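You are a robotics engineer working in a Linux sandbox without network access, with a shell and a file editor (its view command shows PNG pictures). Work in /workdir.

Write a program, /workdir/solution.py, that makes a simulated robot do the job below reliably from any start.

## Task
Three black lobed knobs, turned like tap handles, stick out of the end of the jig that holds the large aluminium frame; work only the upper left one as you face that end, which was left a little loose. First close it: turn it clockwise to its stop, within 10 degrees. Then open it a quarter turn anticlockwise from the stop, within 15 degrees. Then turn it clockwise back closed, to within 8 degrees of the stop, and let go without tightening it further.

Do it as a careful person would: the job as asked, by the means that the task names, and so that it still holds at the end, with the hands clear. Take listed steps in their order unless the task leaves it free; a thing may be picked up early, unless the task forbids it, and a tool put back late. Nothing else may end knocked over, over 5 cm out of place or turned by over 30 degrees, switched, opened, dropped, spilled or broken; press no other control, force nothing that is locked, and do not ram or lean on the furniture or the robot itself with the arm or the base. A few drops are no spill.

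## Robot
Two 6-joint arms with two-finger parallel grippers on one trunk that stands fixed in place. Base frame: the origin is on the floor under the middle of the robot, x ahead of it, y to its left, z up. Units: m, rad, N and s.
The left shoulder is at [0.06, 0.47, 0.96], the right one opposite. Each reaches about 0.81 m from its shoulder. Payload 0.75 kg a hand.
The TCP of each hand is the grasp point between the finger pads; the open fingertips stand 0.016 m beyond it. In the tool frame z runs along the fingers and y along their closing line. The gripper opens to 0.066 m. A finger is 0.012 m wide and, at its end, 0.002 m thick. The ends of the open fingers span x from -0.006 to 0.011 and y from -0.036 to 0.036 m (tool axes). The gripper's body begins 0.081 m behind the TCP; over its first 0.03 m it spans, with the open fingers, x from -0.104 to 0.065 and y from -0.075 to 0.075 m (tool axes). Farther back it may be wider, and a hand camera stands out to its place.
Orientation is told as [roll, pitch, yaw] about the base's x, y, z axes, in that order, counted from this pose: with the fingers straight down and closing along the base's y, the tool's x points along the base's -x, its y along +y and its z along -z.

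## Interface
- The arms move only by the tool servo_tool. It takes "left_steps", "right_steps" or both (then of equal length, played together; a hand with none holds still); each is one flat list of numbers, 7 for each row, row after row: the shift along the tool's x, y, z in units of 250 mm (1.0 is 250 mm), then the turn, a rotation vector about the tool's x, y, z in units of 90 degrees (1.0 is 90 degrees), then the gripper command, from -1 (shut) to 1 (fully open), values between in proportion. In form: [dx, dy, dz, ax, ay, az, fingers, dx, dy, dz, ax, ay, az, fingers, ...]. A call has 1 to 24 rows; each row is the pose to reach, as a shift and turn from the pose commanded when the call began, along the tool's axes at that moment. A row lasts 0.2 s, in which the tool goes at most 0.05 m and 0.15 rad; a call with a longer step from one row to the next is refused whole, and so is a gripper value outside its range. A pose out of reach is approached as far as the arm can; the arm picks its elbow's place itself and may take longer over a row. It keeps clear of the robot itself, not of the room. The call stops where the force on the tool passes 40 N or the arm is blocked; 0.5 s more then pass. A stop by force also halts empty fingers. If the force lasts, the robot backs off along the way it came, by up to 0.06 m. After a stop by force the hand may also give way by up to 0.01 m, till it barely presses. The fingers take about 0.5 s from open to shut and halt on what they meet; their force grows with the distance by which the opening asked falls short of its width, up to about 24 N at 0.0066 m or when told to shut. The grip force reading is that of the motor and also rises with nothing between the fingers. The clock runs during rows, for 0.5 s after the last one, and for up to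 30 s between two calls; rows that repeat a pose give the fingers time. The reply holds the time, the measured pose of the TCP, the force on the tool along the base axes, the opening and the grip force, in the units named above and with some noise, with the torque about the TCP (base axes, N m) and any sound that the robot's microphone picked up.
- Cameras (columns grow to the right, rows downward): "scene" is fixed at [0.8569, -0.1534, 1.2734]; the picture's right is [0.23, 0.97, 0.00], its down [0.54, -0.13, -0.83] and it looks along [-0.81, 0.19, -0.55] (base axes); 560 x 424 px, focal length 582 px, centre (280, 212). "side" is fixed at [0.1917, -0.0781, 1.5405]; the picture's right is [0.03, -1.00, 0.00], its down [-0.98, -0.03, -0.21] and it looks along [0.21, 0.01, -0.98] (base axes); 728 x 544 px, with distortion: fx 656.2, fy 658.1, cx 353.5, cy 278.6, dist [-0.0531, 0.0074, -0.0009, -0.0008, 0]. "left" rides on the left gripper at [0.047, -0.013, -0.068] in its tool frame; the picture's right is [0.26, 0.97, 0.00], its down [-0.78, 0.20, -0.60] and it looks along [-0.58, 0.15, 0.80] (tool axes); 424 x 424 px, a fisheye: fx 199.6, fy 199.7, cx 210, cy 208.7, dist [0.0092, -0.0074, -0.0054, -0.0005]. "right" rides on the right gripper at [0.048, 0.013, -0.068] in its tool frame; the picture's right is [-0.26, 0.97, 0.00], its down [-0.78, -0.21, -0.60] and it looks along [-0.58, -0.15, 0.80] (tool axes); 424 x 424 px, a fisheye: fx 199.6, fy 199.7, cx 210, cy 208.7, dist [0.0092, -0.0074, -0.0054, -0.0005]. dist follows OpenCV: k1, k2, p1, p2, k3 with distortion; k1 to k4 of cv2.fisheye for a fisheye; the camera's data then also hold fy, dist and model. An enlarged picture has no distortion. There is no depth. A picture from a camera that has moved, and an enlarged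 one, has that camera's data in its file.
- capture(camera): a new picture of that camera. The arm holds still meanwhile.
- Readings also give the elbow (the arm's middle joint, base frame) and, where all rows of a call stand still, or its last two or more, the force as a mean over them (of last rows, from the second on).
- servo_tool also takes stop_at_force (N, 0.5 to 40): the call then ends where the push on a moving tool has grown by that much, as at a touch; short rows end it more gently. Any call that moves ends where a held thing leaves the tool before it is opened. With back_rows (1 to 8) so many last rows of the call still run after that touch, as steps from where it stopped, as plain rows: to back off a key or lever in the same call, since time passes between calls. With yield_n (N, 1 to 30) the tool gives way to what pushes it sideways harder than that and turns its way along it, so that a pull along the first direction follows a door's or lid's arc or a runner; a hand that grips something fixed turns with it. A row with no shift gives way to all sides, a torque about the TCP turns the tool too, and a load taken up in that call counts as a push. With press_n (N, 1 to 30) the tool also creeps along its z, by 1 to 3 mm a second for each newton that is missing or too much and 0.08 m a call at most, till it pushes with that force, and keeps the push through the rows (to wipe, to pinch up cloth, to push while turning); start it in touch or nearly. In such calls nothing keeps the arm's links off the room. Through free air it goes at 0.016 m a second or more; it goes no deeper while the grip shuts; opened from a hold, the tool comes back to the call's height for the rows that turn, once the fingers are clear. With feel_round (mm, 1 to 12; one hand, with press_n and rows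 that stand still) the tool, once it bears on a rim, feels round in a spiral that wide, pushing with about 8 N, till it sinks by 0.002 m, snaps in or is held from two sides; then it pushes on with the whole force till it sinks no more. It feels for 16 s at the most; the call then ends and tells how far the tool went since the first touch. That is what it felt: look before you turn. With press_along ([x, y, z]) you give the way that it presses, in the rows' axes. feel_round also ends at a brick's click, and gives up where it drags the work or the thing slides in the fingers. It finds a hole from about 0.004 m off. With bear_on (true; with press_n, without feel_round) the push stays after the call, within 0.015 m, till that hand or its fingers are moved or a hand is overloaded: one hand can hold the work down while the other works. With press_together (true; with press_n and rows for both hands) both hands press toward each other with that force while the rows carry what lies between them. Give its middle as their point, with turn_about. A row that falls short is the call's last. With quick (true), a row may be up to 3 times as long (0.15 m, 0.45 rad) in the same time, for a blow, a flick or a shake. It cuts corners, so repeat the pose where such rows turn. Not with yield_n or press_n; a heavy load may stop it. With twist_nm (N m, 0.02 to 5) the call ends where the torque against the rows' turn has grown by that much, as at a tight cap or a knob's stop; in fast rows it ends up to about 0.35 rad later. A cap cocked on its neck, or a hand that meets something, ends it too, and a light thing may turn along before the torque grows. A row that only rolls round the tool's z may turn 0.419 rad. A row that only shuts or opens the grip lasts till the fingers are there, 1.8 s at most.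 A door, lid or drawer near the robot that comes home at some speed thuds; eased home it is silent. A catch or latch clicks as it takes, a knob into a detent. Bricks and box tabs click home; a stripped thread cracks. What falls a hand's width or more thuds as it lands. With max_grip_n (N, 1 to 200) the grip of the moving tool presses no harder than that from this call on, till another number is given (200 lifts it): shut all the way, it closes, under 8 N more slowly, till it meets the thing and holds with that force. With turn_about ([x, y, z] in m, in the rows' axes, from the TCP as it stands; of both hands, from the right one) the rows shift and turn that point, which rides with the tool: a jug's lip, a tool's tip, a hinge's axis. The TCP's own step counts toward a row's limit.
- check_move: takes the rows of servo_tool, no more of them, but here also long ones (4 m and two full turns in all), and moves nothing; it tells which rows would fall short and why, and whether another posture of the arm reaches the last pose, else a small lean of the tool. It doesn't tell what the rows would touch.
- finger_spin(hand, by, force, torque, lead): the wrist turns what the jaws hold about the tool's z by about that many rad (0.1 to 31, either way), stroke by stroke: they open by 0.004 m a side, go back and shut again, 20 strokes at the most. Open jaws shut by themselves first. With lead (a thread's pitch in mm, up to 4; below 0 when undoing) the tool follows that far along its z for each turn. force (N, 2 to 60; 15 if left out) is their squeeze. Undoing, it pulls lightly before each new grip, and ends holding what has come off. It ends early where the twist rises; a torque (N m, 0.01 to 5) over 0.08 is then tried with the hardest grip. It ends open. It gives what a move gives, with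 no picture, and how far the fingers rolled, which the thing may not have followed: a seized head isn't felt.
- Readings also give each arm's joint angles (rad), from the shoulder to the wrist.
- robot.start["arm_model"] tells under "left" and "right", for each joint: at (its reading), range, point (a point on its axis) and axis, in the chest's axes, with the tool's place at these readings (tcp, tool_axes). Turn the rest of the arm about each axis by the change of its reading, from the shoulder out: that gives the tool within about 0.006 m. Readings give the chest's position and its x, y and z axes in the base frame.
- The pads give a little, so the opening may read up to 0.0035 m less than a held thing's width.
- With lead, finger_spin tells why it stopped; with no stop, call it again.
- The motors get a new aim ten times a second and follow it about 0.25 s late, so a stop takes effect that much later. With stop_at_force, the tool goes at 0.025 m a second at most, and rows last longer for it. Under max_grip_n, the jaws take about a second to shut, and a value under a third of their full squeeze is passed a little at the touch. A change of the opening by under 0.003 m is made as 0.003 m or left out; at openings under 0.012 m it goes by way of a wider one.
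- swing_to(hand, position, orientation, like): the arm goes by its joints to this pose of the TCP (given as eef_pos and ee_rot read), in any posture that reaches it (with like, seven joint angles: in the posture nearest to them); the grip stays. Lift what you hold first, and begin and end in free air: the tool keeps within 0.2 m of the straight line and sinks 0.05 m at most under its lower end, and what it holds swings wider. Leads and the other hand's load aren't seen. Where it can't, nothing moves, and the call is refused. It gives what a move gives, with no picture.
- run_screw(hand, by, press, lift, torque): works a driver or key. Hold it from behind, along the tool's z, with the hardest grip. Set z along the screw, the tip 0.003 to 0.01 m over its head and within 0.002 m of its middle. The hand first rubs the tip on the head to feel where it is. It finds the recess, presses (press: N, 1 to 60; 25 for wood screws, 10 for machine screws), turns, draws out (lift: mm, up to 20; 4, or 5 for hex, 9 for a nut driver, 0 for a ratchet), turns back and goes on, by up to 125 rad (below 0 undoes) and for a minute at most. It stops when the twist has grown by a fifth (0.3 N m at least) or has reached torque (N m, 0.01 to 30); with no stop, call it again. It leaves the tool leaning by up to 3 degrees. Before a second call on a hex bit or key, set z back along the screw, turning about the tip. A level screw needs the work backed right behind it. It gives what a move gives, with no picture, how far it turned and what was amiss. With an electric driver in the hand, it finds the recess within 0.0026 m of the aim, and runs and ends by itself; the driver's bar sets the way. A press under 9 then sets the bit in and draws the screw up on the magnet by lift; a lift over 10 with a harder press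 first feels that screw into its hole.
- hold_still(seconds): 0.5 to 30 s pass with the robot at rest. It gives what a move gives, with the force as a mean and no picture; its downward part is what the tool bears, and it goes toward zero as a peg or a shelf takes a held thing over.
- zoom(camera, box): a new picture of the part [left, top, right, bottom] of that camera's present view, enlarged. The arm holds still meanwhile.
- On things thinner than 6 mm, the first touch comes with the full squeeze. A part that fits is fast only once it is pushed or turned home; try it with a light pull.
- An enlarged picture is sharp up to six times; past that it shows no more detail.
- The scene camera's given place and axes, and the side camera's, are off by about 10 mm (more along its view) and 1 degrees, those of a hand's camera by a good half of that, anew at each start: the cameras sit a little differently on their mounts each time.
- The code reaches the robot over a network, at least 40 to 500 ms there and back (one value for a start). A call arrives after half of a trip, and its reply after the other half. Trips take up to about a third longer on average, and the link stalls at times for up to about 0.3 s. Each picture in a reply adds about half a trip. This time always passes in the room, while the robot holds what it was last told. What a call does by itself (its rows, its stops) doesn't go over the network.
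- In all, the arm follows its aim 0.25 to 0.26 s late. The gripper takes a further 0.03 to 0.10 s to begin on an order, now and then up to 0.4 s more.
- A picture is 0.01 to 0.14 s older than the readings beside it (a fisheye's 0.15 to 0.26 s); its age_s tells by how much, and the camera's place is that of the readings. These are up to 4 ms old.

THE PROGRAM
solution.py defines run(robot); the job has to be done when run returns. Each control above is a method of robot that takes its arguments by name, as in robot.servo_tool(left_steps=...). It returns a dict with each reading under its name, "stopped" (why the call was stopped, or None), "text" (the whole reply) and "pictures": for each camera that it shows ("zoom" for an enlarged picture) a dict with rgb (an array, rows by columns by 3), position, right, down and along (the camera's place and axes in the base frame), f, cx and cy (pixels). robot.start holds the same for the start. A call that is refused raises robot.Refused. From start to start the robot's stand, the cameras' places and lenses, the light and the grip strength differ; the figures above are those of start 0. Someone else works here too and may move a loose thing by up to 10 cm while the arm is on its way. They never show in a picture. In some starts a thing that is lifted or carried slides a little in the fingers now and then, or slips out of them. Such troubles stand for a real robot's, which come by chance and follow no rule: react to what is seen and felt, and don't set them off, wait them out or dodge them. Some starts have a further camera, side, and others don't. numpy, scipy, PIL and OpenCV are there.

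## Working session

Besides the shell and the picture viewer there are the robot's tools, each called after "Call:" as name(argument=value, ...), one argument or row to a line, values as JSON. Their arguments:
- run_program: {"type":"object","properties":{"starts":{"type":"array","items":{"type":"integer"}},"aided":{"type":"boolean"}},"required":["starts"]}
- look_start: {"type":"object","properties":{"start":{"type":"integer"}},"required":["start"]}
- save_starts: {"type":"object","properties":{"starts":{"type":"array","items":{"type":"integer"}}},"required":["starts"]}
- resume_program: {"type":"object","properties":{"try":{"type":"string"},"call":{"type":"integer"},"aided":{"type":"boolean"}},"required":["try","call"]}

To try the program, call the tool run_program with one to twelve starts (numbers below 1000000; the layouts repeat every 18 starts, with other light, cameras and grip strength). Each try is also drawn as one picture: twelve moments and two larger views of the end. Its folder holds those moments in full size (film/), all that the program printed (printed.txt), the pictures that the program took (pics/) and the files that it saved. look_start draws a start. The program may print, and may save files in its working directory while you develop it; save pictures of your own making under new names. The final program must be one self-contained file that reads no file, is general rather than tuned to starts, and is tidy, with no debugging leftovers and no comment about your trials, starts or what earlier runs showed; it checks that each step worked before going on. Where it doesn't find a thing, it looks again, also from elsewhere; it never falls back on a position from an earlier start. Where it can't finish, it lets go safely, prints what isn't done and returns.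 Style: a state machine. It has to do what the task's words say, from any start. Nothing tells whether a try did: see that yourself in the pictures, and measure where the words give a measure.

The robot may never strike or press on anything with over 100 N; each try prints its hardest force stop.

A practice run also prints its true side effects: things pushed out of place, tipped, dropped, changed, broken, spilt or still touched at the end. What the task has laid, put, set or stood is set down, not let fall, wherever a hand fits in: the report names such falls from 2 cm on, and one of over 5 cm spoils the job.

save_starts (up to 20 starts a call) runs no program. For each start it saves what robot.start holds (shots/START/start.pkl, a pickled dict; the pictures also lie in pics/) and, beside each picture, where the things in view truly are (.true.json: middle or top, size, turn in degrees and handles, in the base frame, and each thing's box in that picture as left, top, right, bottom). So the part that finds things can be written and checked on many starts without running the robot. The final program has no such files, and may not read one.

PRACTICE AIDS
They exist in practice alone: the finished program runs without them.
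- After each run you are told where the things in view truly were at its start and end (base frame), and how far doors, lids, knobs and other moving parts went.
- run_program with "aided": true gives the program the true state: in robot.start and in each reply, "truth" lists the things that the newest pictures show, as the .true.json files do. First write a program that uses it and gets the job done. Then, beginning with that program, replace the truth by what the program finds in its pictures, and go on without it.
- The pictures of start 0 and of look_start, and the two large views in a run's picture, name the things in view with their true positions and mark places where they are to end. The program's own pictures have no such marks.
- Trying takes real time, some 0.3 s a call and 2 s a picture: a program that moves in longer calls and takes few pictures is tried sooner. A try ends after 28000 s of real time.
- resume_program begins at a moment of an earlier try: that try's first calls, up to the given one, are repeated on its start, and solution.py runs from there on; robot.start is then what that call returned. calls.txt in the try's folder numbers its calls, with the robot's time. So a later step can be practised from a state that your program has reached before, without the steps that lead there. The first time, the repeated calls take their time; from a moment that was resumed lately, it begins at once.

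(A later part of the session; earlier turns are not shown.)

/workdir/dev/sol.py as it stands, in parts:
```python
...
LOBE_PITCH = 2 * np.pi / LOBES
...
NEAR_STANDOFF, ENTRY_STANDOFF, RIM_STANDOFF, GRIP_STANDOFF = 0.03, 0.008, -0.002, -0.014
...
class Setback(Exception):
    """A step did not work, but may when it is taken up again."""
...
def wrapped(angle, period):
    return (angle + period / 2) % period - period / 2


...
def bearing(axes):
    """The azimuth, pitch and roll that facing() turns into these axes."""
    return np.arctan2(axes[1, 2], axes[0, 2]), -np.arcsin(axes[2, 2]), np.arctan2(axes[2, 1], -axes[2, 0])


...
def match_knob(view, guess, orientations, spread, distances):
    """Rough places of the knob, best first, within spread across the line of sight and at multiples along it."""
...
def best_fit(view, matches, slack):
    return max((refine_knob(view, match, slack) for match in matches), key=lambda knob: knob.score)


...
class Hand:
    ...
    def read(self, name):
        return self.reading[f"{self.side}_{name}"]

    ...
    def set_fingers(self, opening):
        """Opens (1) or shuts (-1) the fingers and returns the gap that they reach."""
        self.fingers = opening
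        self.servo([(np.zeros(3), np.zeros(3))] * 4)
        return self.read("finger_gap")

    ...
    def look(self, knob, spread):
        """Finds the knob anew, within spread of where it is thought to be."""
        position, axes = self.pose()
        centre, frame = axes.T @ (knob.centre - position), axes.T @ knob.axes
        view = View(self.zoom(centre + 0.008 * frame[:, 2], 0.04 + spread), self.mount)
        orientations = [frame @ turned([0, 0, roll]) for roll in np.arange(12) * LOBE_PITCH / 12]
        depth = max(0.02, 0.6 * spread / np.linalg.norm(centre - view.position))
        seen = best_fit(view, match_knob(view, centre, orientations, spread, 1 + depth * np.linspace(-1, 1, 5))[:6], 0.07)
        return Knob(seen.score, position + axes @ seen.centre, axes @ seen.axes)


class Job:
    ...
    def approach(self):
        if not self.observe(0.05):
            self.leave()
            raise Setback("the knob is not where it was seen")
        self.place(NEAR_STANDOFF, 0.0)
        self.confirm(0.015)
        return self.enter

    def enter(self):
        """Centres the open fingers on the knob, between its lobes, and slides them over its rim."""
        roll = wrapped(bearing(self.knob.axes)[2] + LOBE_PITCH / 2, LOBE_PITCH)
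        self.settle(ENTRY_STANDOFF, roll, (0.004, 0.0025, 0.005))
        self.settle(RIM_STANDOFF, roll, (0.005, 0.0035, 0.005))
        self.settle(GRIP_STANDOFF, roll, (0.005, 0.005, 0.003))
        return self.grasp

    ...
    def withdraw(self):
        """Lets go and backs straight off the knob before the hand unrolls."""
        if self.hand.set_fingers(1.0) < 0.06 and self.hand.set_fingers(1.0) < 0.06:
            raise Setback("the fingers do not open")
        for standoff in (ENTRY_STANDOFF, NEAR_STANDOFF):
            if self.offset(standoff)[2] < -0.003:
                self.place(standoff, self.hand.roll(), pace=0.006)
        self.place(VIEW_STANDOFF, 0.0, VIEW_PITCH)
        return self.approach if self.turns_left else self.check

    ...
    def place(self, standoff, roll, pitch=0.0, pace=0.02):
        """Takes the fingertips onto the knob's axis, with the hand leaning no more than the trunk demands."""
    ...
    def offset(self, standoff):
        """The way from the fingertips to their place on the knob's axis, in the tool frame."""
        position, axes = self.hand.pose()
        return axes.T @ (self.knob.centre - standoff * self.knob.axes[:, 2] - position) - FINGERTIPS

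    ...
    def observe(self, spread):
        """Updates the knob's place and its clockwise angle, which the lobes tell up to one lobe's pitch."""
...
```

```bash
cd /workdir; cat runs/011_start4/log.txt | cut -c1-240; cat runs/011_start1/log.txt | cut -c1-200 | head -50
```

```text
cams ['scene', 'right', 'left', 'side'] face [378.6 -31.4 785. ]
FIND
   rough [(0.82, 26), (0.45, 233)]
   rough [(0.85, 18), (0.46, 289), (0.46, 295), (0.47, 279)]
   rough [(0.84, 26), (0.44, 543), (0.41, 292)]
   rough [(0.43, 343), (0.56, 495), (0.87, 17)]
   verify 0.84 [ 1.5  5.3 -0.5] [ 44.8   2.3 -27.9]
   verify 0.49 [ 122.3 -436.7   62.2] [44.8 -9.3 50. ]
   verify 0.43 [-119.2 -222.   162.3] [ 2.2  0.4 27.4]
PREPARE
  l servo t 17.2 brg [141.9  88.3 142. ] now [315.0] Tz 0.04 F [3.6 3.8 9.8] gap 0.066 p [-240.3  134.6  142.5] wx 389 
  l servo t 18.8 brg [151.7  88.3 151.7] now [315.0] Tz -0.06 F [-15.1 -11.9  -7. ] gap 0.066 p [-250.1  187.1  196.7] wx 391 
  r servo t 20.1 brg [-134.8   88.5 -135. ] now [315.0] Tz 0.03 F [ 5.8 -4.8  8.4] gap 0.066 p [-242.7 -100.6  -97.8] wx 384 
  r servo t 21.7 brg [-143.4   88.6 -143.6] now [315.0] Tz 0.04 F [ 2.9 -0.4  4.4] gap 0.046 p [-243.1 -100.6  -97.4] wx 385 
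  r servo t 23.4 brg [-138.6   88.8 -138.8] now [315.0] Tz -0.00 F [-8.9  6.  -4.2] gap 0.066 p [-243.2 -101.   -97.1] wx 385 
   mount 0.94 [-10.4  -1.5  -4.8]
  r swing t 28.2 brg [56.   7.8  0.5] now [315.0] Tz -0.02 F [ 6.  -3.5 14. ] gap 0.066 p [-183.4  -35.1  -99.5] wx 222 
DESCEND
  r servo t 30.8 brg [55.6 23.6 -0.5] now [315.0] Tz -0.01 F [ -3.3  -2.4 -11.6] gap 0.066 p [-23.    1.7 -87.6] wx 212 
APPROACH
   look 0.91 tool [-20.8 -24.8  85.3] [-24.  -12.9] base [-8.1 -6.6  2. ] ph -25.9
  r servo t 33.5 brg [48.   1.1 -0.1] now [315.0] Tz -0.04 F [-10.6  -2.8  -5.5] gap 0.066 p [ -6.8  -5.8 -42.8] wx 219 
   look 0.85 tool [-1.6 -3.3 40.3] [-4.  -5.7] base [-7.6 -7.  -2.3] ph -26.0
ENTER
  r servo t 35.2 brg [45.3 -1.7  9.6] now [315.0] Tz -0.05 F [-11.2  -1.6  -6.4] gap 0.066 p [ -9.6  -7.2 -26.4] wx 225 
   look 0.83 tool [ 3.5 -0.4 22.9] [-1.2 -3.3] base [-6.8 -6.8 -3.4] ph -25.9
  r servo t 36.7 brg [42.6 -2.  10.8] now [315.0] Tz 0.03 F [-10.5  -2.   -9.3] gap 0.066 p [ -9.7  -7.1 -17.5] wx 224 
   look 0.83 tool [ 3.8  0.2 13.7] [-0.3 -0.3] base [-6.5 -6.8 -3.7] ph -26.2
  r servo t 38.1 brg [42.7 -2.2 10. ] now [315.0] Tz 0.06 F [-10.2   0.2  -9. ] gap 0.066 p [-8.2 -4.2 -6.8] wx 230 
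   look 0.78 tool [ 2.1 -2.4  2.3] [ 0.1 -0.3] base [-5.8 -6.3 -4.5] ph -26.1
GRASP
  r servo t 40.0 brg [42.5 -2.1  9.7] now [314.9] Tz 0.11 F [-13.   -3.7 -12.9] gap 0.053 p [-7.6 -6.3 -6.2] wx 231 
   look 0.70 tool [ 1.8 -0.2  1.9] [-0.1  0.1] base [-5.9 -6.3 -4.2] ph -26.4
CLOSE_TO_STOP
  r servo {'twist_nm': 0.15} t 47.7 brg [41.9 -2.2 33.1] now [338.3] Tz -0.23 F [-9.7  4.9 -7.6] gap 0.053 p [-7.1 -7.4 -6.3] wx 231 
   look 0.74 tool [ 1.6 -0.3  1.9] [ 0.5 -0.1] base [-5.7 -6.8 -4.3] ph -2.8
CLOSE_TO_STOP
  r servo {'twist_nm': 0.15} t 53.5 brg [41.9 -2.1 54.9] now [360.0] Tz -0.10 F [-4.   2.6 -5.6] gap 0.0532 p [-6.4 -7.8 -6. ] wx 231 stopped in row 24 (right hand): the torque grew by the amount asked; t
   look 0.74 tool [ 1.6 -0.1  1.5] [1. 0.] base [-5.5 -6.6 -4.4] ph 18.6
  r servo {'twist_nm': 0.25} t 55.5 brg [41.8 -2.1 54.9] now [360.0] Tz -0.11 F [-2.8  1.8 -5. ] gap 0.0532 p [-6.5 -7.8 -6. ] wx 231 stopped in row 5 (right hand): the torque grew by the amount asked; th
   look 0.74 tool [ 1.6 -0.1  1.6] [1.  0.1] base [-5.6 -6.7 -4.3] ph 18.7
OPEN_QUARTER
  r servo {'twist_nm': 0.5} t 60.7 brg [42.  -2.4 33.1] now [338.2] Tz 0.18 F [-0.7 -0.2 -3.4] gap 0.053 p [-7.2 -7.2 -6.1] wx 231 
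   look 0.72 tool [ 1.5 -0.3  1.9] [ 0.7 -0.1] base [-5.8 -6.7 -4.1] ph -2.8
OPEN_QUARTER
  r servo {'twist_nm': 0.5} t 64.0 brg [42.  -2.4 10.1] now [315.3] Tz 0.15 F [-0.9 -2.7 -4.7] gap 0.053 p [-7.4 -6.3 -6.5] wx 230 
   look 0.70 tool [ 1.7 -0.3  1.8] [0.4 0.3] base [-5.8 -6.3 -4.6] ph -26.0
OPEN_QUARTER
  r servo {'twist_nm': 0.5} t 67.4 brg [ 42.2  -2.4 -12.5] now [292.7] Tz 0.16 F [ 0.1 -2.7 -4. ] gap 0.053 p [-7.6 -5.  -6.3] wx 230 
   look 0.74 tool [ 1.7 -0.5  2.2] [ 0.2 -0. ] base [-6.1 -5.9 -4.2] ph 23.8
OPEN_QUARTER
  r servo {'twist_nm': 0.5} t 70.6 brg [ 42.1  -2.2 -35.6] now [269.5] Tz 0.16 F [ 0.7 -0.5 -4.9] gap 0.053 p [-7.  -4.5 -6.3] wx 229 
   look 0.74 tool [ 1.8 -0.4  2.1] [-0.2  0.3] base [-5.9 -6.  -4.3] ph 0.4
OPEN_QUARTER
CLOSE_AGAIN
  r servo {'twist_nm': 0.15} t 76.1 brg [ 42.1  -2.3 -15. ] now [290.1] Tz -0.17 F [-1.1 -0.6 -0.6] gap 0.053 p [-7.4 -5.  -6.5] wx 229 
   look 0.71 tool [ 1.7 -0.5  2.2] [0.1 0. ] base [-6.  -6.  -4.3] ph 21.2
CLOSE_AGAIN
  r servo {'twist_nm': 0.15} t 79.4 brg [41.9 -2.3  7.3] now [312.4] Tz -0.16 F [-1.8 -1.1 -5.5] gap 0.053 p [-7.7 -5.9 -6.4] wx 229 
   look 0.72 tool [ 1.7 -0.4  1.9] [0.2 0.5] base [-6.1 -6.2 -4.4] ph -28.7
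CLOSE_AGAIN
  r servo {'twist_nm': 0.15} t 82.8 brg [41.8 -2.2 29.7] now [334.8] Tz -0.16 F [-4.4  0.9 -5. ] gap 0.053 p [-7.2 -7.  -6.3] wx 230 
   look 0.73 tool [ 1.5 -0.5  2.1] [ 0.6 -0. ] base [-5.7 -6.8 -4.2] ph -6.1
CLOSE_AGAIN
  r servo {'twist_nm': 0.15} t 86.1 brg [41.7 -2.  52.1] now [357.1] Tz -0.16 F [ 0.6  0.8 -1.8] gap 0.053 p [-6.5 -8.  -6.5] wx 230 
   look 0.75 tool [ 1.6 -0.2  1.9] [0.9 0.1] base [-5.5 -7.  -4.4] ph 15.9
CLOSE_AGAIN
WITHDRAW
  r servo t 89.3 brg [41.8 -2.1 52.7] now [357.2] Tz -0.05 F [-0.9 -0.1 -0.2] gap 0.066 p [-6.5 -7.8 -6.5] wx 231 
  r servo t 90.9 brg [44.4  0.7 52.4] now [357.2] Tz 0.00 F [ 11.1 -10.4   8.6] gap 0.066 p [  5.9  -7.6 -31.4] wx 219 
  r servo t 92.5 brg [48.8  1.3 52.6] now [357.2] Tz 0.03 F [ 11.1 -10.    7. ] gap 0.066 p [ -6.8  -8.  -49.5] wx 217 
  r servo t 95.5 brg [55.7 21.3  0.6] now [357.2] Tz 0.08 F [12.8  1.5 12.5] gap 0.066 p [-14.9  -6.9 -92.2] wx 213 
CHECK
   look 0.92 tool [-27.9 -16.6  87.7] [-21.4 -13. ] base [-8.9 -6.4  1.2] ph 16.2
  r servo t 98.5 brg [54.   5.7 -0.3] now [357.2] Tz 0.03 F [11.3 -0.4 10.1] gap 0.066 p [-210.1  -39.7 -102.2] wx 217 
cams ['scene', 'right', 'left', 'side'] face [448.6  38.6 785. ]
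FIND
   rough [(0.42, 312)]
   rough [(0.53, 665), (0.41, 194), (0.47, 301)]
   rough [(0.41, 294), (0.5, 449), (0.43, 125), (0.42, 257), (0.48, 288)]
   rough [(0.94, 30), (0.58, 260), (0.47, 196), (0.55, 334), (0.41, 321)]
   verify 0.95 [ -3.6 -18.4  -3.6] [43.9 -0.4 44.1]
   verify 0.47 [-173.2 -150.6  130.7] [-35.   -1.5   6.4]
   verify 0.46 [-238.7 -128.3  204.7] [-42.3  -4.5  52.9]
   verify 0.34 [ 204.1 -510.2 -387.4] [99.2  3.  -2.1]
   verify 0.38 [-83.8 -36.2 463.5] [23.7  2.6 55. ]
   verify 0.38 [195.3 214.9 136.7] [46.3 -6.2 45.1]
PREPARE
  l servo t 19.1 brg [135.   87.6 135. ] now [315.0] Tz -0.04 F [ 1.1 -0.8  9.6] gap 0.0659 p [-242.1  141.9   46.8] wx 387 
  l servo t 21.3 brg [148.7  88.5 148.7] now [315.0] Tz -0.06 F [-14.5  -9.6  -5.7] gap 0.0659 p [-257.1  225.8  132.8] wx 387 
  r servo t 22.7 brg [-129.9   88.6 -130.1] now [315.0] Tz -0.01 F [ 1.3 -3.3  8.1] gap 0.0659 p [-244.9  -33.3 -199.7] wx 334 
  r servo t 24.3 brg [-129.3   88.7 -129.5] now [315.0] Tz -0.03 F [-4.   4.7  1.2] gap 0.0459 p [-248.   -33.1 -199.3] wx 334 
  r servo t 26.1 brg [-129.3   88.7 -129.5] now [315.0] Tz -0.01 F [-7.4  9.2 -3.7] gap 0.0659 p [-248.1  -33.  -199.4] wx 334 
   mount 0.95 [ 4.4 -5.8 -0.9]
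  r swing t 30.6 brg [55.5  7.   0.4] now [315.0] Tz -0.00 F [-3.6 -1.6  5.6] gap 0.0659 p [-195.1  -55.4 -103.8] wx 302 
DESCEND
  r servo t 33.5 brg [43.7 16.8 -0.2] now [315.0] Tz -0.00 F [ -5.5  -3.6 -10.1] gap 0.0659 p [-11.3 -20.  -94. ] wx 258 
APPROACH
   look 0.85 tool [-10.9  52.9  94.8] [-16.5   5.6] base [ 5.8 30.9  0.9] ph -29.4
  r servo t 36.0 brg [49.3  0.2 -0.5] now [315.0] Tz -0.02 F [-9.8 -0.8 -9.2] gap 0.0659 p [  4.3  26.7 -44. ] wx 268 
   look 0.89 tool [-1.6 -0.6 46.5] [0.7 0.1] base [ 2.8 29.6  2.4] ph -29.6
ENTER
  r servo t 38.0 brg [49.8  0.4  6.4] now [315.0] Tz 0.03 F [ -9.4   0.5 -13.1] gap 0.0659 p [ -1.8  30.9 -21.6] wx 282 
   look 0.86 tool [ 3.2 -6.5 23.6] [ 0.4 -0.4] base [ 2.2 26.8  2.4] ph -29.9
  r servo t 39.5 brg [49.6  0.4  6.9] now [315.0] Tz -0.06 F [-5.8  0.6 -5.2] gap 0.0659 p [ -0.7  25.5 -20.8] wx 286 
   look 0.87 tool [ 3.1 -0.6 22.7] [ 0.3 -0.3] base [ 2.6 27.2  1.8] ph -29.8
  r servo t 41.1 brg [49.3  1.1  6.6] now [315.0] Tz 0.01 F [ -9.3  -0.7 -13.6] gap 0.0659 p [  1.6  25.1 -12.8] wx 291 
   look 0.87 tool [ 1.2  0.1 15.1] [-0.4  0.3] base [ 3.  26.5  2.2] ph -30.0
  r servo t 42.8 brg [49.3  1.   6.4] now [315.0] Tz 0.06 F [ -8.5  -0.8 -14. ] gap 0.0659 p [ 1.1 25.2 -0.5] wx 300 
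   look 0.88 tool [ 1.3 -0.2  2.5] [-0.4  0.3] base [ 2.5 25.4  2. ] ph -30.2
GRASP
  r servo t 44.7 brg [49.2  0.8  6.4] now [315.0] Tz 0.12 F [-10.4   0.7 -19. ] gap 0.0529 p [ 1.3 25.2 -0.2] wx 300 
   look 0.80 tool [ 1.2 -0.1  2.3] [-0.1  0.2] base [ 2.6 25.4  2.1] ph -30.3
CLOSE_TO_STOP
  r servo {'twist_nm': 0.15} t 54.9 brg [49.1  0.6 29.6] now [338.2] Tz -0.11 F [ -8.1   3.8 -17.9] gap 0.0529 p [ 1.6 24.4  0. ] wx 300 
   look 0.78 tool [ 1.  -0.2  2.5] [0.3 0. ] base [ 2.6 24.9  2.5] ph -6.9
CLOSE_TO_STOP
  r servo {'twist_nm': 0.15} t 62.0 brg [49.2  0.5 51.6] now [360.0] Tz 0.01 F [-1.2  0.1 -7.3] gap 0.0529 p [ 2.1 23.9  0.1] wx 301 stopped in row 24 (right hand): the torque grew by the amount asked
   look 0.77 tool [ 1.  -0.   2.3] [0.5 0.1] base [ 2.8 24.8  2.4] ph 14.7
  r servo {'twist_nm': 0.25} t 63.9 brg [49.2  0.5 51.6] now [360.0] Tz 0.01 F [-1.6  0.2 -5.7] gap 0.0529 p [ 2.1 24.   0. ] wx 301 stopped in row 5 (right hand): the torque grew by the amount asked;
   look 0.78 tool [ 1.  -0.   2.3] [0.6 0.2] base [ 2.8 24.9  2.3] ph 14.6
OPEN_QUARTER
  r servo {'twist_nm': 0.5} t 68.9 brg [49.2  0.4 29.7] now [338.2] Tz 0.19 F [-2.8 -1.  -6.1] gap 0.0529 p [ 1.6 24.5 -0.1] wx 301 
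   look 0.77 tool [ 1.  -0.2  2.4] [0.3 0.1] base [ 2.6 25.   2.3] ph -7.0
OPEN_QUARTER
```

View /workdir/runs/011_start4/film.png

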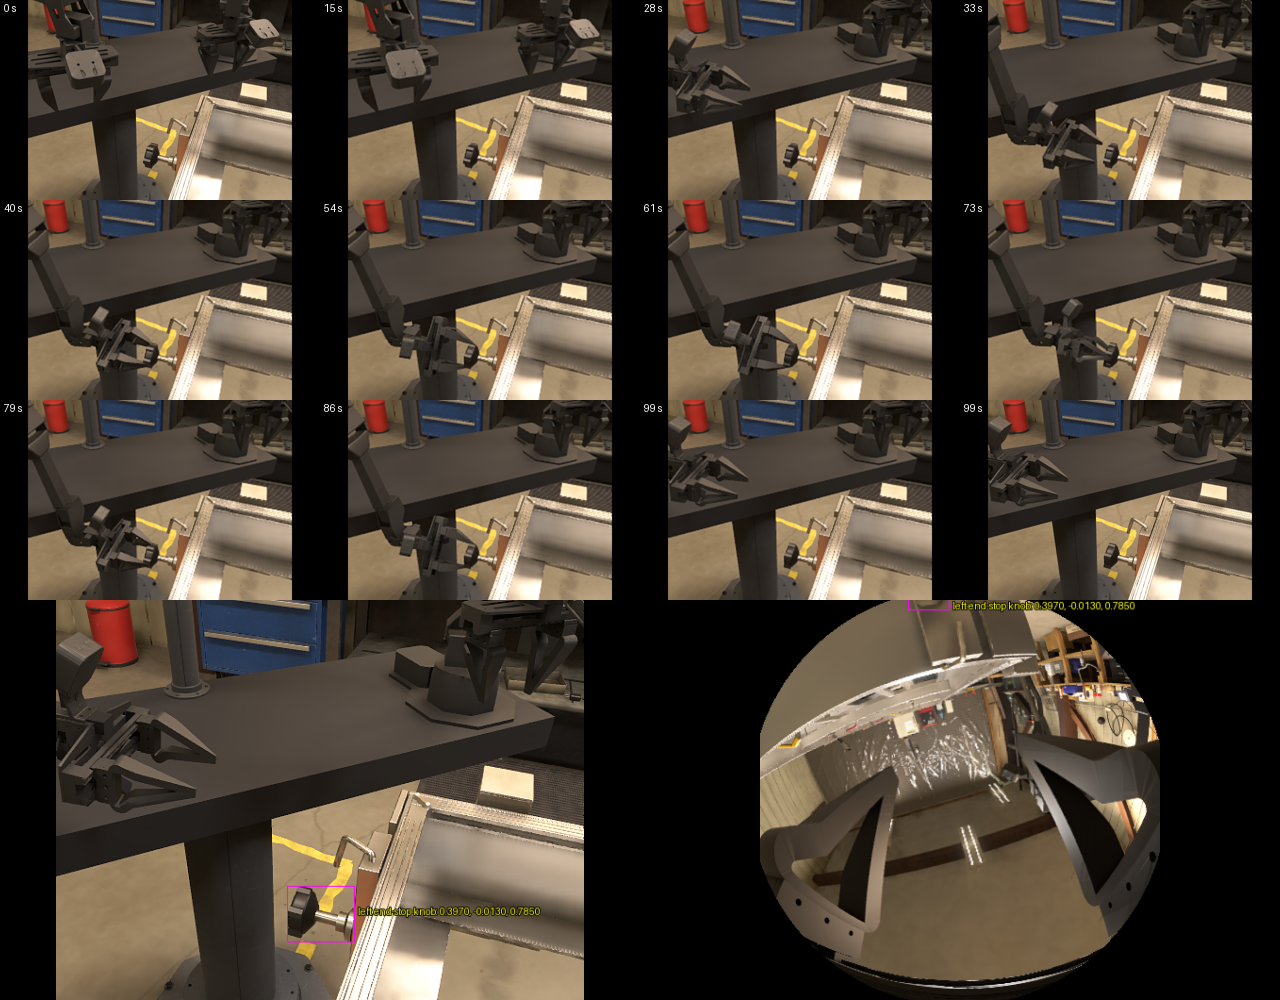

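```bash
cd /workdir; python3 - <<'EOF'
s=open('dev/sol.py').read()
def rep(a,b):
    global s
    assert s.count(a)==1,a
    s=s.replace(a,b)
rep('''        depth = max(0.02, 0.6 * spread / np.linalg.norm(centre - view.position))
        seen = best_fit(view, match_knob(view, centre, orientations, spread, 1 + depth * np.linspace(-1, 1, 5))[:6], 0.07)
''','''        steps = np.ceil(min(spread, 0.035) / np.linalg.norm(centre - view.position) / 0.04)
        matches = match_knob(view, centre, orientations, spread, 1.04 ** np.arange(-steps, steps + 1))
        seen = best_fit(view, matches[:6], 0.07)
''')
rep("if not self.observe(0.05):","if not self.observe(0.075):")
rep("roll = wrapped(bearing(self.knob.axes)[2] + LOBE_PITCH / 2, LOBE_PITCH)","roll = -(-bearing(self.knob.axes)[2] % (LOBE_PITCH / 2))")
rep('''        if self.hand.set_fingers(1.0) < 0.06 and self.hand.set_fingers(1.0) < 0.06:
            raise Setback("the fingers do not open")
        for standoff in (ENTRY_STANDOFF, NEAR_STANDOFF):
            if self.offset(standoff)[2] < -0.003:
                self.place(standoff, self.hand.roll(), pace=0.006)
''','''        if self.hand.set_fingers(1.0) < 0.06:
            raise Setback("the fingers do not open")
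        roll = self.hand.roll()
        for standoff in (*np.arange(GRIP_STANDOFF, ENTRY_STANDOFF, 0.004), NEAR_STANDOFF):
            if self.offset(standoff)[2] < -0.002:
                self.place(standoff, roll, pace=0.006)
''')
open('dev/sol.py','w').write(s)
EOF
```

```text
(no output)
```

Call:
run_program(
  starts=[0,2,3,5,100,103],
  aided=true,
)

```text
start 0: the program ran to its end; ended at 105 s after 60 calls; force stops 0; side effects: none; picture: runs/012_start0/film.png
truly, at the start (base frame, m): left end-stop knob middle [0.397, -0.013, 0.785], turned to 315.0 degrees (shut 0.0, open 360.0)
truly, at the end (base frame, m): left end-stop knob middle [0.397, -0.013, 0.785], turned to 358.0 degrees (shut 0.0, open 360.0)
truly, parts that move: left end-stop knob turns from 0 (shut) to 360 (open) degrees: 315 at the start, 269.9 to 360 on the way, 358 at the end
Closed the knob to its stop.
Opened it, to 90.1 degrees from the stop.
Closed it again, to 2.3 degrees from the stop.
Done: the knob stands 1.9 degrees from its stop, the hands are clear.

start 2: the program ran to its end; ended at 105 s after 61 calls; force stops 0; side effects: none; picture: runs/012_start2/film.png
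truly, at the start (base frame, m): left end-stop knob middle [0.468, -0.013, 0.785], turned to 315.0 degrees (shut 0.0, open 360.0)
truly, at the end (base frame, m): left end-stop knob middle [0.468, -0.013, 0.785], turned to 357.8 degrees (shut 0.0, open 360.0)
truly, parts that move: left end-stop knob turns from 0 (shut) to 360 (open) degrees: 315 at the start, 270 to 360 on the way, 357.8 at the end
Closed the knob to its stop.
Opened it, to 89.8 degrees from the stop.
Closed it again, to 2.4 degrees from the stop.
Done: the knob stands 2.5 degrees from its stop, the hands are clear.

start 3: the program ran to its end; ended at 119 s after 61 calls; force stops 0; side effects: none; picture: runs/012_start3/film.png
truly, at the start (base frame, m): left end-stop knob middle [0.433, -0.048, 0.785], turned to 315.0 degrees (shut 0.0, open 360.0)
truly, at the end (base frame, m): left end-stop knob middle [0.433, -0.048, 0.785], turned to 357.8 degrees (shut 0.0, open 360.0)
truly, parts that move: left end-stop knob turns from 0 (shut) to 360 (open) degrees: 315 at the start, 269.3 to 360 on the way, 357.8 at the end
Closed the knob to its stop.
Opened it, to 90.7 degrees from the stop.
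Closed it again, to 2.4 degrees from the stop.
Done: the knob stands 2.5 degrees from its stop, the hands are clear.

start 5: the program ran to its end; ended at 113 s after 60 calls; force stops 0; side effects: none; picture: runs/012_start5/film.png
truly, at the start (base frame, m): left end-stop knob middle [0.468, 0.058, 0.785], turned to 315.0 degrees (shut 0.0, open 360.0)
truly, at the end (base frame, m): left end-stop knob middle [0.468, 0.058, 0.785], turned to 358.1 degrees (shut 0.0, open 360.0)
truly, parts that move: left end-stop knob turns from 0 (shut) to 360 (open) degrees: 315 at the start, 269.5 to 360 on the way, 358.1 at the end
Closed the knob to its stop.
Opened it, to 90.1 degrees from the stop.
Closed it again, to 2.1 degrees from the stop.
Done: the knob stands 2.0 degrees from its stop, the hands are clear.

start 100: the program ran to its end; ended at 182 s after 86 calls; force stops 0; side effects: none; picture: runs/012_start100/film.png
truly, at the start (base frame, m): left end-stop knob middle [0.468, -0.013, 0.785], turned to 315.0 degrees (shut 0.0, open 360.0)
truly, at the end (base frame, m): left end-stop knob middle [0.468, -0.013, 0.785], turned to 357.7 degrees (shut 0.0, open 360.0)
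truly, parts that move: left end-stop knob turns from 0 (shut) to 360 (open) degrees: 315 at the start, 269.7 to 360 on the way, 357.7 at the end
Closed the knob to its stop.
Opened it, to 90.3 degrees from the stop.
Closed it again, to 2.5 degrees from the stop.
Done: the knob stands 2.4 degrees from its stop, the hands are clear.

start 103: the program ran to its end; ended at 173 s after 97 calls; force stops 0; side effects: none; picture: runs/012_start103/film.png
truly, at the start (base frame, m): left end-stop knob middle [0.433, -0.048, 0.785], turned to 315.0 degrees (shut 0.0, open 360.0)
truly, at the end (base frame, m): left end-stop knob middle [0.433, -0.048, 0.785], turned to 357.7 degrees (shut 0.0, open 360.0)
truly, parts that move: left end-stop knob turns from 0 (shut) to 360 (open) degrees: 315 at the start, 269.5 to 360 on the way, 357.7 at the end
Closed the knob to its stop.
Opened it, to 90.1 degrees from the stop.
Closed it again, to 2.4 degrees from the stop.
Done: the knob stands 2.4 degrees from its stop, the hands are clear.
```

```bash
cd /workdir; for s in 100 103; do echo == $s; sed -n '1,/^GRASP/p' runs/012_start$s/log.txt | cut -c1-190; done; for s in 0 2 3 5 100 103; do echo == $s; sed -n '/^WITHDRAW/,$p' runs/012_start$s/log.txt | cut -c1-170; done
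```

```text
== 100
cams ['scene', 'right', 'left', 'side'] face [448.6 -31.4 785. ]
FIND
   rough [(0.44, 242), (0.52, 276)]
   rough [(0.52, 247), (0.44, 179), (0.45, 262)]
   rough [(0.42, 266), (0.46, 503), (0.63, 256)]
   rough [(0.46, 357), (0.48, 246)]
   verify 0.45 [192.9 197.6 112.1] [ 50.6  -2.8 -15.4]
   verify 0.41 [215.9  20.6 157.5] [ 6.1 -2.9 18.4]
   verify 0.57 [  87.5   97.6 -316.1] [-91.   -0.6  67.4]
   verify 0.39 [208.1 174.6 135.8] [50.7 -1.2 53.8]
   verify 0.40 [ 343.1 -440.5 -337.2] [-65.8   7.   15.4]
   verify 0.50 [360.9  96.5 250. ] [-7.2 -4.7 23.3]
SURVEY
  l servo t 22.7 brg [129.   88.5 129. ] now [315.0] Tz 0.01 F [3.8 5.6 8.2] gap 0.0659 p [-238.4  178.4   19.5] wx 340 
  l swing t 24.2 brg [133.1  88.  161.6] now [315.0] Tz -0.05 F [-15.9  -5.7  -4.2] gap 0.0659 p [-232.4  252.2   71.5] wx 326 
  r servo t 26.5 brg [-137.3   88.  -137.3] now [315.0] Tz -0.02 F [-1.3  0.7  7.6] gap 0.0659 p [-233.2  -49.3 -138.4] wx 391 
  r swing t 28.0 brg [-134.    87.8 -162. ] now [315.0] Tz -0.00 F [-15.5   4.4  -4.3] gap 0.0659 p [-232.3  -29.4 -207.5] wx 328 
FIND
   rough []
   rough [(0.49, 250), (0.49, 682), (0.42, 384), (0.45, 274), (0.48, 240)]
   rough [(0.41, 475), (0.61, 340), (0.42, 338), (0.45, 268)]
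   rough [(0.45, 620), (0.41, 384), (0.48, 251), (0.5, 258), (0.48, 253)]
   verify 0.44 [  45.6 -150.   375.9] [77.6  5.  27.3]
   verify 0.48 [ 155.5 -169.2 -201.3] [25.1 -1.6 -0.9]
   verify 0.39 [ 262.4 -524.2 -445.1] [98.8  2.  -1.9]
   verify 0.39 [-187.8 -152.3  147.2] [15.4 -4.4 13.1]
   verify 0.39 [216.  174.8 138.6] [49.9 -1.9 54.3]
   verify 0.49 [ -32.4 -172.3 -193. ] [33.3 -0.2 60.6]
SURVEY
  l servo t 50.1 brg [136.7  87.7 165.3] now [315.0] Tz 0.02 F [-0.3  1.   9. ] gap 0.0659 p [-270.3  254.3   72.1] wx 326 
  l swing t 52.0 brg [ 164.6   89.1 -132.5] now [315.0] Tz -0.01 F [ 12.1 -10.5   8.4] gap 0.0659 p [-269.3  248.7  247.9] wx 451 
  r servo t 53.7 brg [-133.3   87.5 -161.6] now [315.0] Tz 0.01 F [-2.  -0.5  7.4] gap 0.0659 p [-271.9  -28.1 -210.6] wx 326 
  r swing t 55.5 brg [-151.9   89.1  145.3] now [315.0] Tz 0.06 F [10.9 10.7  7.6] gap 0.0659 p [-270.4 -203.9 -204.5] wx 451 
FIND
   rough []
   rough [(0.52, 358), (0.41, 422)]
   rough [(0.42, 290), (0.52, 500), (0.42, 424)]
   rough [(0.49, 306), (0.41, 279), (0.89, 15)]
   verify 0.91 [ 0.4 -7.9 -0.9] [44.4  0.3 44.7]
   verify 0.57 [-260.8 -236.2  -67.9] [-33.9   3.3   6.2]
   verify 0.53 [-240.3   82.   428.8] [78.7  6.  72.4]
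   verify 0.38 [202.8 174.6 133.4] [50.6 -1.6 54.1]
   verify 0.43 [-141.5   51.   247.8] [-42.8   0.1  -3.5]
   verify 0.46 [-267.2  194.2  288.3] [58.8 -2.4 34.2]
PREPARE
  r servo t 78.8 brg [-143.8   89.1  153.4] now [315.0] Tz -0.04 F [-3.5 -4.1 -5.7] gap 0.0461 p [-269.7 -205.7 -203.3] wx 453 
  r servo t 81.2 brg [-147.5   89.2  149.7] now [315.0] Tz 0.00 F [-4.  -3.9 -5.8] gap 0.0659 p [-269.  -205.6 -202.8] wx 453 
   mount 0.94 [ 1.   3.6 -7.7]
  r swing t 86.6 brg [55.6  8.1  0.5] now [315.0] Tz -0.10 F [ 6.3 -4.9 12.8] gap 0.0659 p [-181.6  -48.7 -100.4] wx 300 
DESCEND
  r servo t 89.7 brg [44.7 16.2  0.1] now [315.0] Tz -0.03 F [-7.2 -2.3 -8.6] gap 0.0659 p [-20.3  -7.2 -88.6] wx 255 
APPROACH
   look 0.87 tool [-13.2  22.5  97.8] [-15.6  -0.1] base [-5.8 14.8  9.2] ph -25.5
  r servo t 94.5 brg [44.6  0.4 -0.3] now [315.0] Tz -0.02 F [-9.2 -2.1 -6.1] gap 0.0659 p [ -6.2  16.7 -37.4] wx 268 
   look 0.79 tool [ 2.2 -2.7 38.2] [-1.4  1.5] base [-3.7 13.8  0.8] ph -24.7
ENTER
  r servo t 97.4 brg [ 46.4  -1.3 -24.4] now [315.0] Tz 0.05 F [-8.2 -3.2 -8.4] gap 0.0659 p [ -7.6  15.3 -22.3] wx 284 
   look 0.83 tool [ 4.8  0.1 22.2] [0.2 0.5] base [-3.7 14.   0. ] ph -24.8
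  r servo t 99.7 brg [ 46.4  -0.9 -24.6] now [315.0] Tz 0.06 F [ -8.1  -4.5 -10.3] gap 0.0659 p [ -5.4  14.3 -14.1] wx 291 
   look 0.84 tool [ 2.4 -0.2 14.1] [-0.1  0.2] base [-3.5 13.5  0.1] ph -24.9
  r servo t 102.1 brg [ 46.9  -1.1 -24.9] now [315.0] Tz 0.05 F [-8.  -3.3 -9.9] gap 0.0659 p [-4.9 13.9 -1.1] wx 301 
   look 0.80 tool [ 1.8 -0.2  1. ] [ 0.5 -0.2] base [-3.3 13.  -0.1] ph -24.9
GRASP
== 103
cams ['scene', 'right', 'left', 'side'] face [413.6 -67.4 785. ]
FIND
   rough [(0.42, 299), (0.56, 409), (0.55, 332), (0.46, 332), (0.55, 186)]
   rough [(0.43, 401)]
   rough [(0.45, 504), (0.45, 267), (0.54, 476), (0.43, 308), (0.6, 449)]
   rough [(0.47, 427), (0.46, 300), (0.46, 344)]
   verify 0.43 [ 324.5 -413.3 -122.8] [-39.5  -3.8  38.2]
   verify 0.50 [ -69.1 -235.  -325.1] [-58.9   0.3  15.2]
   verify 0.46 [123.2  64.9 -67. ] [-44.3  -1.8  15. ]
   verify 0.52 [-127.1 -177.7 -226. ] [92.8 -3.5 50.1]
   verify 0.42 [-43.5  10.4 517.1] [-5.1  1.3 58.7]
   verify 0.50 [ 105.2 -412.8   55.7] [-44.7  -1.7  29.7]
SURVEY
  l servo t 20.0 brg [127.7  88.4 127.7] now [315.0] Tz -0.06 F [3.8 3.9 7.5] gap 0.0659 p [-238.1  188.2   74.4] wx 337 
  l swing t 21.3 brg [138.9  87.7 167.3] now [315.0] Tz -0.03 F [-15.5  -5.1  -3.6] gap 0.0659 p [-231.2  253.   122.1] wx 327 
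  r servo t 23.1 brg [-159.1   87.4 -159.2] now [315.0] Tz -0.01 F [0.4 0.2 8.9] gap 0.0659 p [-231.5 -230.6 -128.1] wx 494 
  r swing t 24.5 brg [-132.4   87.9 -160.6] now [315.0] Tz 0.02 F [-16.2   4.7  -5.5] gap 0.0659 p [-232.7  -28.9 -157.7] wx 327 
FIND
   rough [(0.55, 211)]
   rough [(0.45, 242), (0.56, 575), (0.53, 263), (0.52, 672)]
   rough [(0.53, 381), (0.62, 360), (0.49, 382), (0.54, 299)]
   rough [(0.46, 299), (0.43, 444)]
   verify 0.54 [ 14.5 -88.9 377.5] [70.  -5.9 11.7]
   verify 0.45 [ 309.6 -484.8 -250.9] [-46.6   0.   53. ]
   verify 0.54 [-156.7  -82.1   88.4] [51.4 -1.7 37.3]
   verify 0.65 [-247.8  167.7   61. ] [12.9  0.2  2.5]
   verify 0.44 [-157.2 -146.5  229.7] [-13.6  -0.2  60.4]
   verify 0.45 [-58.6  23.8 355.2] [-12.9  -0.1  13.9]
SURVEY
  l servo t 43.1 brg [137.9  87.3 166.3] now [315.0] Tz -0.01 F [-2.3 -1.5  7.9] gap 0.0659 p [-271.8  254.8  122.9] wx 327 
  l swing t 44.7 brg [ 170.    89.1 -126.9] now [315.0] Tz -0.01 F [ 12.7 -11.4   8.8] gap 0.0659 p [-270.2  249.5  297.9] wx 451 
  r servo t 46.1 brg [-135.6   87.5 -164.1] now [315.0] Tz 0.02 F [-0.3 -0.2  8.6] gap 0.0659 p [-270.1  -27.9 -159.8] wx 327 
  r swing t 47.8 brg [-167.2   89.1  129.8] now [315.0] Tz 0.06 F [12.4 11.8 10. ] gap 0.0659 p [-269.3 -202.8 -154.2] wx 451 
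FIND
   rough [(0.56, 186)]
   rough [(0.48, 348), (0.56, 667)]
   rough [(0.49, 320), (0.5, 643)]
   rough [(0.47, 425), (0.45, 301), (0.55, 427), (0.41, 425)]
   verify 0.46 [ 254.7 -538.8 -238.5] [-47.4  -4.5  -4. ]
   verify 0.46 [ 267.8  140.2 -165.8] [-23.8  -4.6  66.2]
   verify 0.46 [ -71.8 -374.3 -194.4] [-15.7  -4.3   0.1]
   verify 0.49 [-110.3   53.   614.2] [-32.7  -5.    0.8]
   verify 0.50 [-270.9  109.3   99.5] [82.4 -4.7 59.3]
   verify 0.48 [-249.2 -245.8   -7.2] [27.5 -0.9 49.3]
SURVEY
  l swing t 65.9 brg [155.6  88.1 155.7] now [315.0] Tz 0.01 F [-11.6  -5.3  -5.2] gap 0.0659 p [-266.9  352.1  224.1] wx 329 
  r swing t 67.6 brg [-155.2   88.4 -155.2] now [315.0] Tz -0.01 F [-13.6   4.7  -7.4] gap 0.0659 p [-267.8 -129.1 -257. ] wx 328 
FIND
   rough [(0.47, 397)]
   rough [(0.74, 13), (0.44, 329), (0.49, 697), (0.46, 462)]
   rough [(0.61, 721), (0.55, 420), (0.54, 670), (0.47, 558), (0.64, 467), (0.82, 75)]
   rough [(0.48, 428), (0.46, 369), (0.44, 424), (0.43, 343)]
   verify 0.73 [-18.7 -10.1   2. ] [48.8  3.7 46.7]
   verify 0.40 [321.9  71.4 422.1] [-40.2  -1.7  34.7]
   verify 0.40 [-57.4  77.1 746.3] [17.8 -1.9 52.1]
   verify 0.44 [-28.8 -42.  426.6] [43.1  3.2 25.1]
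   verify 0.45 [-27.8   3.  730.5] [-79.4  -0.5  63.2]
PREPARE
  r servo t 86.0 brg [-154.2   88.4 -154.4] now [315.0] Tz 0.05 F [-2.8  0.9  1.3] gap 0.0461 p [-267.6 -127.3 -258.6] wx 326 
  r servo t 87.9 brg [-158.1   88.5 -158.2] now [315.0] Tz -0.01 F [-6.4  2.7 -2.1] gap 0.0659 p [-267.7 -127.3 -258.6] wx 326 
   mount 0.92 [-0.7  0.6  5.1]
  r swing t 92.5 brg [60.2  6.1 -0. ] now [315.0] Tz 0.08 F [-7.2  0.4  2.5] gap 0.0659 p [-218.4  -56.1  -94.1] wx 288 
DESCEND
  r servo t 95.3 brg [48.6 21.6  0.3] now [315.0] Tz -0.00 F [ -6.8  -2.2 -10. ] gap 0.0659 p [-27.5 -16.7 -91.1] wx 238 
APPROACH
   look 0.90 tool [ -3.6 -11.7  97.6] [-19.9  -4.7] base [  5.1 -22.5   1.5] ph -26.7
  r servo t 100.5 brg [44.   1.4 -0.1] now [315.0] Tz 0.04 F [-10.6  -1.9  -6.2] gap 0.0659 p [  1.5 -22.4 -43.1] wx 255 
   look 0.84 tool [ 1.3  1.3 46.2] [ 0.  -1.8] base [  3.9 -21.9   3.1] ph -27.0
ENTER
  r servo t 102.8 brg [ 42.2   0.8 -27. ] now [315.0] Tz 0.03 F [-7.2 -7.  -9. ] gap 0.0659 p [  0.4 -20.  -20.5] wx 265 
   look 0.81 tool [ 1.8  1.7 23.4] [ 0.6 -0.3] base [  3.1 -20.5   2.9] ph -26.8
  r servo t 104.4 brg [ 41.7   1.3 -27.3] now [315.0] Tz -0.02 F [-6.2 -7.4 -8.8] gap 0.0659 p [  2.3 -18.2 -11.2] wx 269 
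   look 0.83 tool [ 1.1 -0.2 13.9] [0.1 0. ] base [  3.5 -19.7   2.7] ph -26.8
  r servo t 105.9 brg [ 41.8   1.4 -26.9] now [315.0] Tz 0.04 F [ -7.5  -5.1 -10.5] gap 0.0659 p [  1.8 -16.7  -0.2] wx 276 
   look 0.83 tool [ 2.4 -1.4  2.8] [ 0.1 -0.2] base [  3.3 -19.2   2.4] ph -26.6
GRASP
== 0
WITHDRAW
  r servo t 93.4 brg [44.2 -0.6 13.9] now [358.0] Tz -0.06 F [-1.1 -0.9 -2. ] gap 0.066 p [-1.6 -0.9 -3.8] wx 233 
  r servo t 94.3 brg [45.1  0.4 14.1] now [358.0] Tz 0.01 F [10.4  0.4  5.3] gap 0.066 p [ 2.6 -0.4 -8.1] wx 232 
  r servo t 95.3 brg [44.6  0.6 13.9] now [358.0] Tz 0.04 F [12.4 -2.   8.3] gap 0.066 p [  4.1  -2.8 -11.9] wx 230 
  r servo t 96.5 brg [44.9  0.1 13.7] now [358.0] Tz 0.03 F [14.2 -1.4  8.9] gap 0.066 p [ -0.5  -2.4 -16.5] wx 227 
  r servo t 97.5 brg [44.7  0.2 13.7] now [358.0] Tz 0.00 F [14.4 -3.3  8.1] gap 0.066 p [ -2.6  -1.7 -19. ] wx 224 
  r servo t 98.5 brg [45.8  0.4 13.8] now [358.0] Tz -0.00 F [14.3 -1.7  7.2] gap 0.066 p [ -2.9   0.5 -24.4] wx 222 
  r servo t 100.0 brg [49.8  2.1 14. ] now [358.0] Tz -0.02 F [14.7 -1.5  7.1] gap 0.066 p [ -2.1  -2.1 -46.4] wx 218 
  r servo t 101.8 brg [55.8 22.1  0.4] now [358.0] Tz 0.10 F [11.9  0.7 12. ] gap 0.066 p [-10.6  -3.4 -89.9] wx 213 
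CHECK
   look 0.91 tool [-23.8 -13.1  85.9] [-20.5 -10.3] base [-0.2  0.1 -0.4] ph 14.4
  r servo t 105.0 brg [56.9  5.7 -0. ] now [358.0] Tz 0.04 F [ 7.  -0.7 13.2] gap 0.066 p [-201.4  -39.8 -100.8] wx 227 
== 2
WITHDRAW
  r servo t 93.4 brg [41.1 -0.3 17.9] now [357.8] Tz -0.07 F [ 0.1 -1.5  0.4] gap 0.066 p [ -2.  -17.7   0.2] wx 311 
  r servo t 94.4 brg [41.7  1.1 17.9] now [357.8] Tz 0.04 F [12.4 -1.3  8. ] gap 0.066 p [  5.  -16.5  -5.8] wx 307 
  r servo t 95.6 brg [41.7  1.6 17.9] now [357.8] Tz 0.04 F [13.9 -1.8 11.9] gap 0.066 p [  5.3 -17.5  -9.7] wx 305 
  r servo t 96.8 brg [41.1  0.6 18. ] now [357.8] Tz -0.04 F [14.3 -3.6 11.9] gap 0.066 p [ -2.8 -19.2 -12.6] wx 303 
  r servo t 97.8 brg [41.4  0.7 18.1] now [357.8] Tz 0.01 F [13.2 -3.5 12.2] gap 0.066 p [ -2.7 -18.7 -17.4] wx 300 
  r servo t 98.7 brg [41.6  0.6 17.9] now [357.8] Tz 0.05 F [14.8 -2.7 12.9] gap 0.066 p [ -2.4 -16.5 -21.1] wx 296 
  r servo t 100.3 brg [41.7  0.6 17.6] now [357.8] Tz -0.06 F [14.  -4.5 11.3] gap 0.066 p [ -1.6 -14.8 -44.5] wx 278 
  r servo t 102.1 brg [41.5 17.   0.2] now [357.8] Tz -0.05 F [12.1 -0.1 13. ] gap 0.066 p [-12.5 -11.1 -87.4] wx 251 
CHECK
   look 0.93 tool [-13.4  -3.6  88.8] [-15.6   0.2] base [  0.7 -20.2   1.1] ph 17.7
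  r servo t 105.2 brg [53.2  6.1  0.7] now [357.8] Tz 0.04 F [ 6.3 -0.6  7.3] gap 0.066 p [-199.   -53.3 -103.3] wx 294 
== 3
WITHDRAW
  r servo t 107.0 brg [42.7 -0.1 18.5] now [357.8] Tz -0.03 F [ 1.7 -0.1 -2.6] gap 0.0659 p [-0.3 -8.8 -1.5] wx 272 
  r servo t 108.2 brg [43.2  0.6 19. ] now [357.8] Tz -0.00 F [ 8.6 -0.7  7.9] gap 0.0659 p [ 2.6 -7.4 -4.5] wx 270 
  r servo t 109.3 brg [43.2  1.5 18.7] now [357.8] Tz 0.04 F [13.6 -1.8  9.2] gap 0.0659 p [  6.9  -9.5 -11.9] wx 266 
  r servo t 110.7 brg [43.4  0.5 18.3] now [357.8] Tz -0.02 F [13.4 -3.9  9.7] gap 0.0659 p [ -0.6 -10.  -17. ] wx 263 
  r servo t 111.9 brg [43.3  0.4 18.3] now [357.8] Tz -0.02 F [13.4 -4.2  9.1] gap 0.0659 p [ -0.6 -10.2 -21.5] wx 260 
  r servo t 113.7 brg [43.4  0.3 18.1] now [357.8] Tz -0.04 F [13.3 -4.1  9.1] gap 0.0659 p [ -0.7  -5.7 -44.3] wx 241 
  r servo t 115.7 brg [43.4 16.8  0.6] now [357.8] Tz -0.01 F [13.9 -0.   9.8] gap 0.0659 p [ -8.9  -6.6 -87.9] wx 217 
CHECK
   look 0.92 tool [-15.7  -1.5  89.1] [-16.   -0.8] base [  1.8 -10.7   1.9] ph 17.8
  r servo t 119.2 brg [54.   6.1  0.4] now [357.8] Tz 0.01 F [11.2 -1.   6.8] gap 0.0659 p [-199.   -42.9 -104.1] wx 254 
== 5
WITHDRAW
  r servo t 102.0 brg [42.  -2.2 11.5] now [358.1] Tz -0.04 F [2.8 0.  2.7] gap 0.0659 p [ -9.8 -11.4  -7.1] wx 303 
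  r servo t 103.0 brg [41.9 -1.8 11.4] now [358.1] Tz -0.06 F [5.3 0.3 9.1] gap 0.0659 p [ -6.8 -12.1  -9.7] wx 302 
  r servo t 104.0 brg [42.3 -0.8 11.3] now [358.1] Tz 0.05 F [12.5  0.7 13.1] gap 0.0659 p [  0.8 -11.5 -17.9] wx 296 
  r servo t 105.3 brg [42.1 -1.6 11.6] now [358.1] Tz -0.04 F [15.3 -0.4 12.8] gap 0.0659 p [ -4.3 -12.  -23.8] wx 292 
  r servo t 106.3 brg [42.1 -2.2 11.7] now [358.1] Tz 0.03 F [14.8 -0.2 12.1] gap 0.0659 p [-10.3 -11.1 -26. ] wx 290 
  r servo t 108.1 brg [42.1 -1.6 11.3] now [358.1] Tz -0.07 F [14.2 -0.8 10.2] gap 0.0659 p [ -8.1  -8.2 -52.5] wx 269 
  r servo t 109.7 brg [41.9 14.6  0.3] now [358.1] Tz -0.00 F [11.3  1.7 12.3] gap 0.0659 p [-14.7  -6.3 -92.9] wx 243 
CHECK
   look 0.92 tool [-18.   -1.   88.5] [-16.5   1.7] base [ -9.8 -12.4  -2.9] ph 12.0
  r servo t 113.1 brg [55.1  6.4  0.2] now [358.1] Tz 0.06 F [10.2  0.5  6.7] gap 0.0659 p [-207.7  -47.7 -106.1] wx 294 
== 100
WITHDRAW
  r servo t 167.3 brg [46.5 -1.2 18.3] now [357.7] Tz -0.06 F [-0.6 -0.7 -1.4] gap 0.0659 p [-4.9 12.2 -1.3] wx 301 
  r servo t 168.6 brg [47.1  0.1 18.3] now [357.7] Tz 0.01 F [ 8.5 -1.2  7.9] gap 0.0659 p [ 1.9 12.8 -7.6] wx 298 
  r servo t 170.1 brg [46.6  0.6 18.4] now [357.7] Tz -0.12 F [13.  -3.8 10.4] gap 0.0659 p [  2.2  10.2 -12.1] wx 296 
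  r servo t 171.6 brg [46.6 -0.6 18.4] now [357.7] Tz -0.02 F [11.6 -3.4  8.2] gap 0.0659 p [ -7.1  10.  -13.5] wx 295 
  r servo t 172.8 brg [47.  -0.4 18.3] now [357.7] Tz -0.01 F [15.1 -3.6  7.9] gap 0.0659 p [ -6.1  11.7 -17.9] wx 291 
  r servo t 174.2 brg [46.6 -0.8 18.5] now [357.7] Tz 0.03 F [ 9.7 -3.1  8.3] gap 0.0659 p [ -6.5   9.8 -21.5] wx 289 
  r servo t 176.2 brg [46.7 -0.1 18.3] now [357.7] Tz 0.02 F [13.  -4.5  8.1] gap 0.0659 p [ -1.9  10.3 -47.1] wx 271 
  r servo t 178.3 brg [47.  16.2 -0.1] now [357.7] Tz 0.00 F [11.4  0.2 11.1] gap 0.0659 p [-11.1  10.7 -88.7] wx 247 
CHECK
   look 0.91 tool [-18.6   0.2  89.4] [-17.1  -0.7] base [-4.  14.   2.3] ph 17.8
  r servo t 182.2 brg [58.   6.3  0.5] now [357.7] Tz 0.03 F [11.   0.8  1.5] gap 0.0659 p [-202.2  -27.4 -102.1] wx 290 
== 103
WITHDRAW
  r servo t 160.6 brg [41.4  1.3 15.1] now [357.7] Tz -0.01 F [ 4.1 -0.6  1.2] gap 0.0659 p [  2.5 -19.7  -0.2] wx 277 
  r servo t 161.7 brg [41.9  2.1 15.3] now [357.7] Tz 0.00 F [ 9.  -0.   8.3] gap 0.0659 p [  5.7 -19.2  -4.4] wx 275 
  r servo t 162.9 brg [41.4  2.4 15.2] now [357.7] Tz 0.00 F [13.7 -3.7 10.2] gap 0.0659 p [  6.8 -21.2 -10.1] wx 272 
  r servo t 164.1 brg [41.8  1.7 15. ] now [357.7] Tz -0.06 F [13.7 -2.5  8.9] gap 0.0659 p [  0.5 -19.9 -12.3] wx 270 
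  r servo t 165.2 brg [41.8  1.8 14.9] now [357.7] Tz -0.05 F [13.7 -3.9  9.6] gap 0.0659 p [  0.4 -19.6 -16. ] wx 267 
  r servo t 166.2 brg [41.9  1.3 14.9] now [357.7] Tz -0.05 F [12.7 -4.4  9. ] gap 0.0659 p [ -0.7 -18.2 -19.8] wx 264 
  r servo t 168.0 brg [41.2  1.7 14.9] now [357.7] Tz -0.04 F [14.8 -4.   7.1] gap 0.0659 p [  0.7 -17.9 -43.5] wx 245 
  r servo t 169.8 brg [42.1 18.4  0.5] now [357.7] Tz -0.01 F [ 9.5 -0.7 10.1] gap 0.0659 p [-10.  -15.5 -87.5] wx 222 
CHECK
   look 0.93 tool [-13.5  -2.6  89. ] [-16.4  -0.1] base [  5.3 -22.7   1. ] ph 15.8
  r servo t 173.1 brg [53.6  5.7  0.1] now [357.7] Tz 0.03 F [10.6 -1.1  6. ] gap 0.0659 p [-193.9  -53.5 -103.3] wx 260 
```

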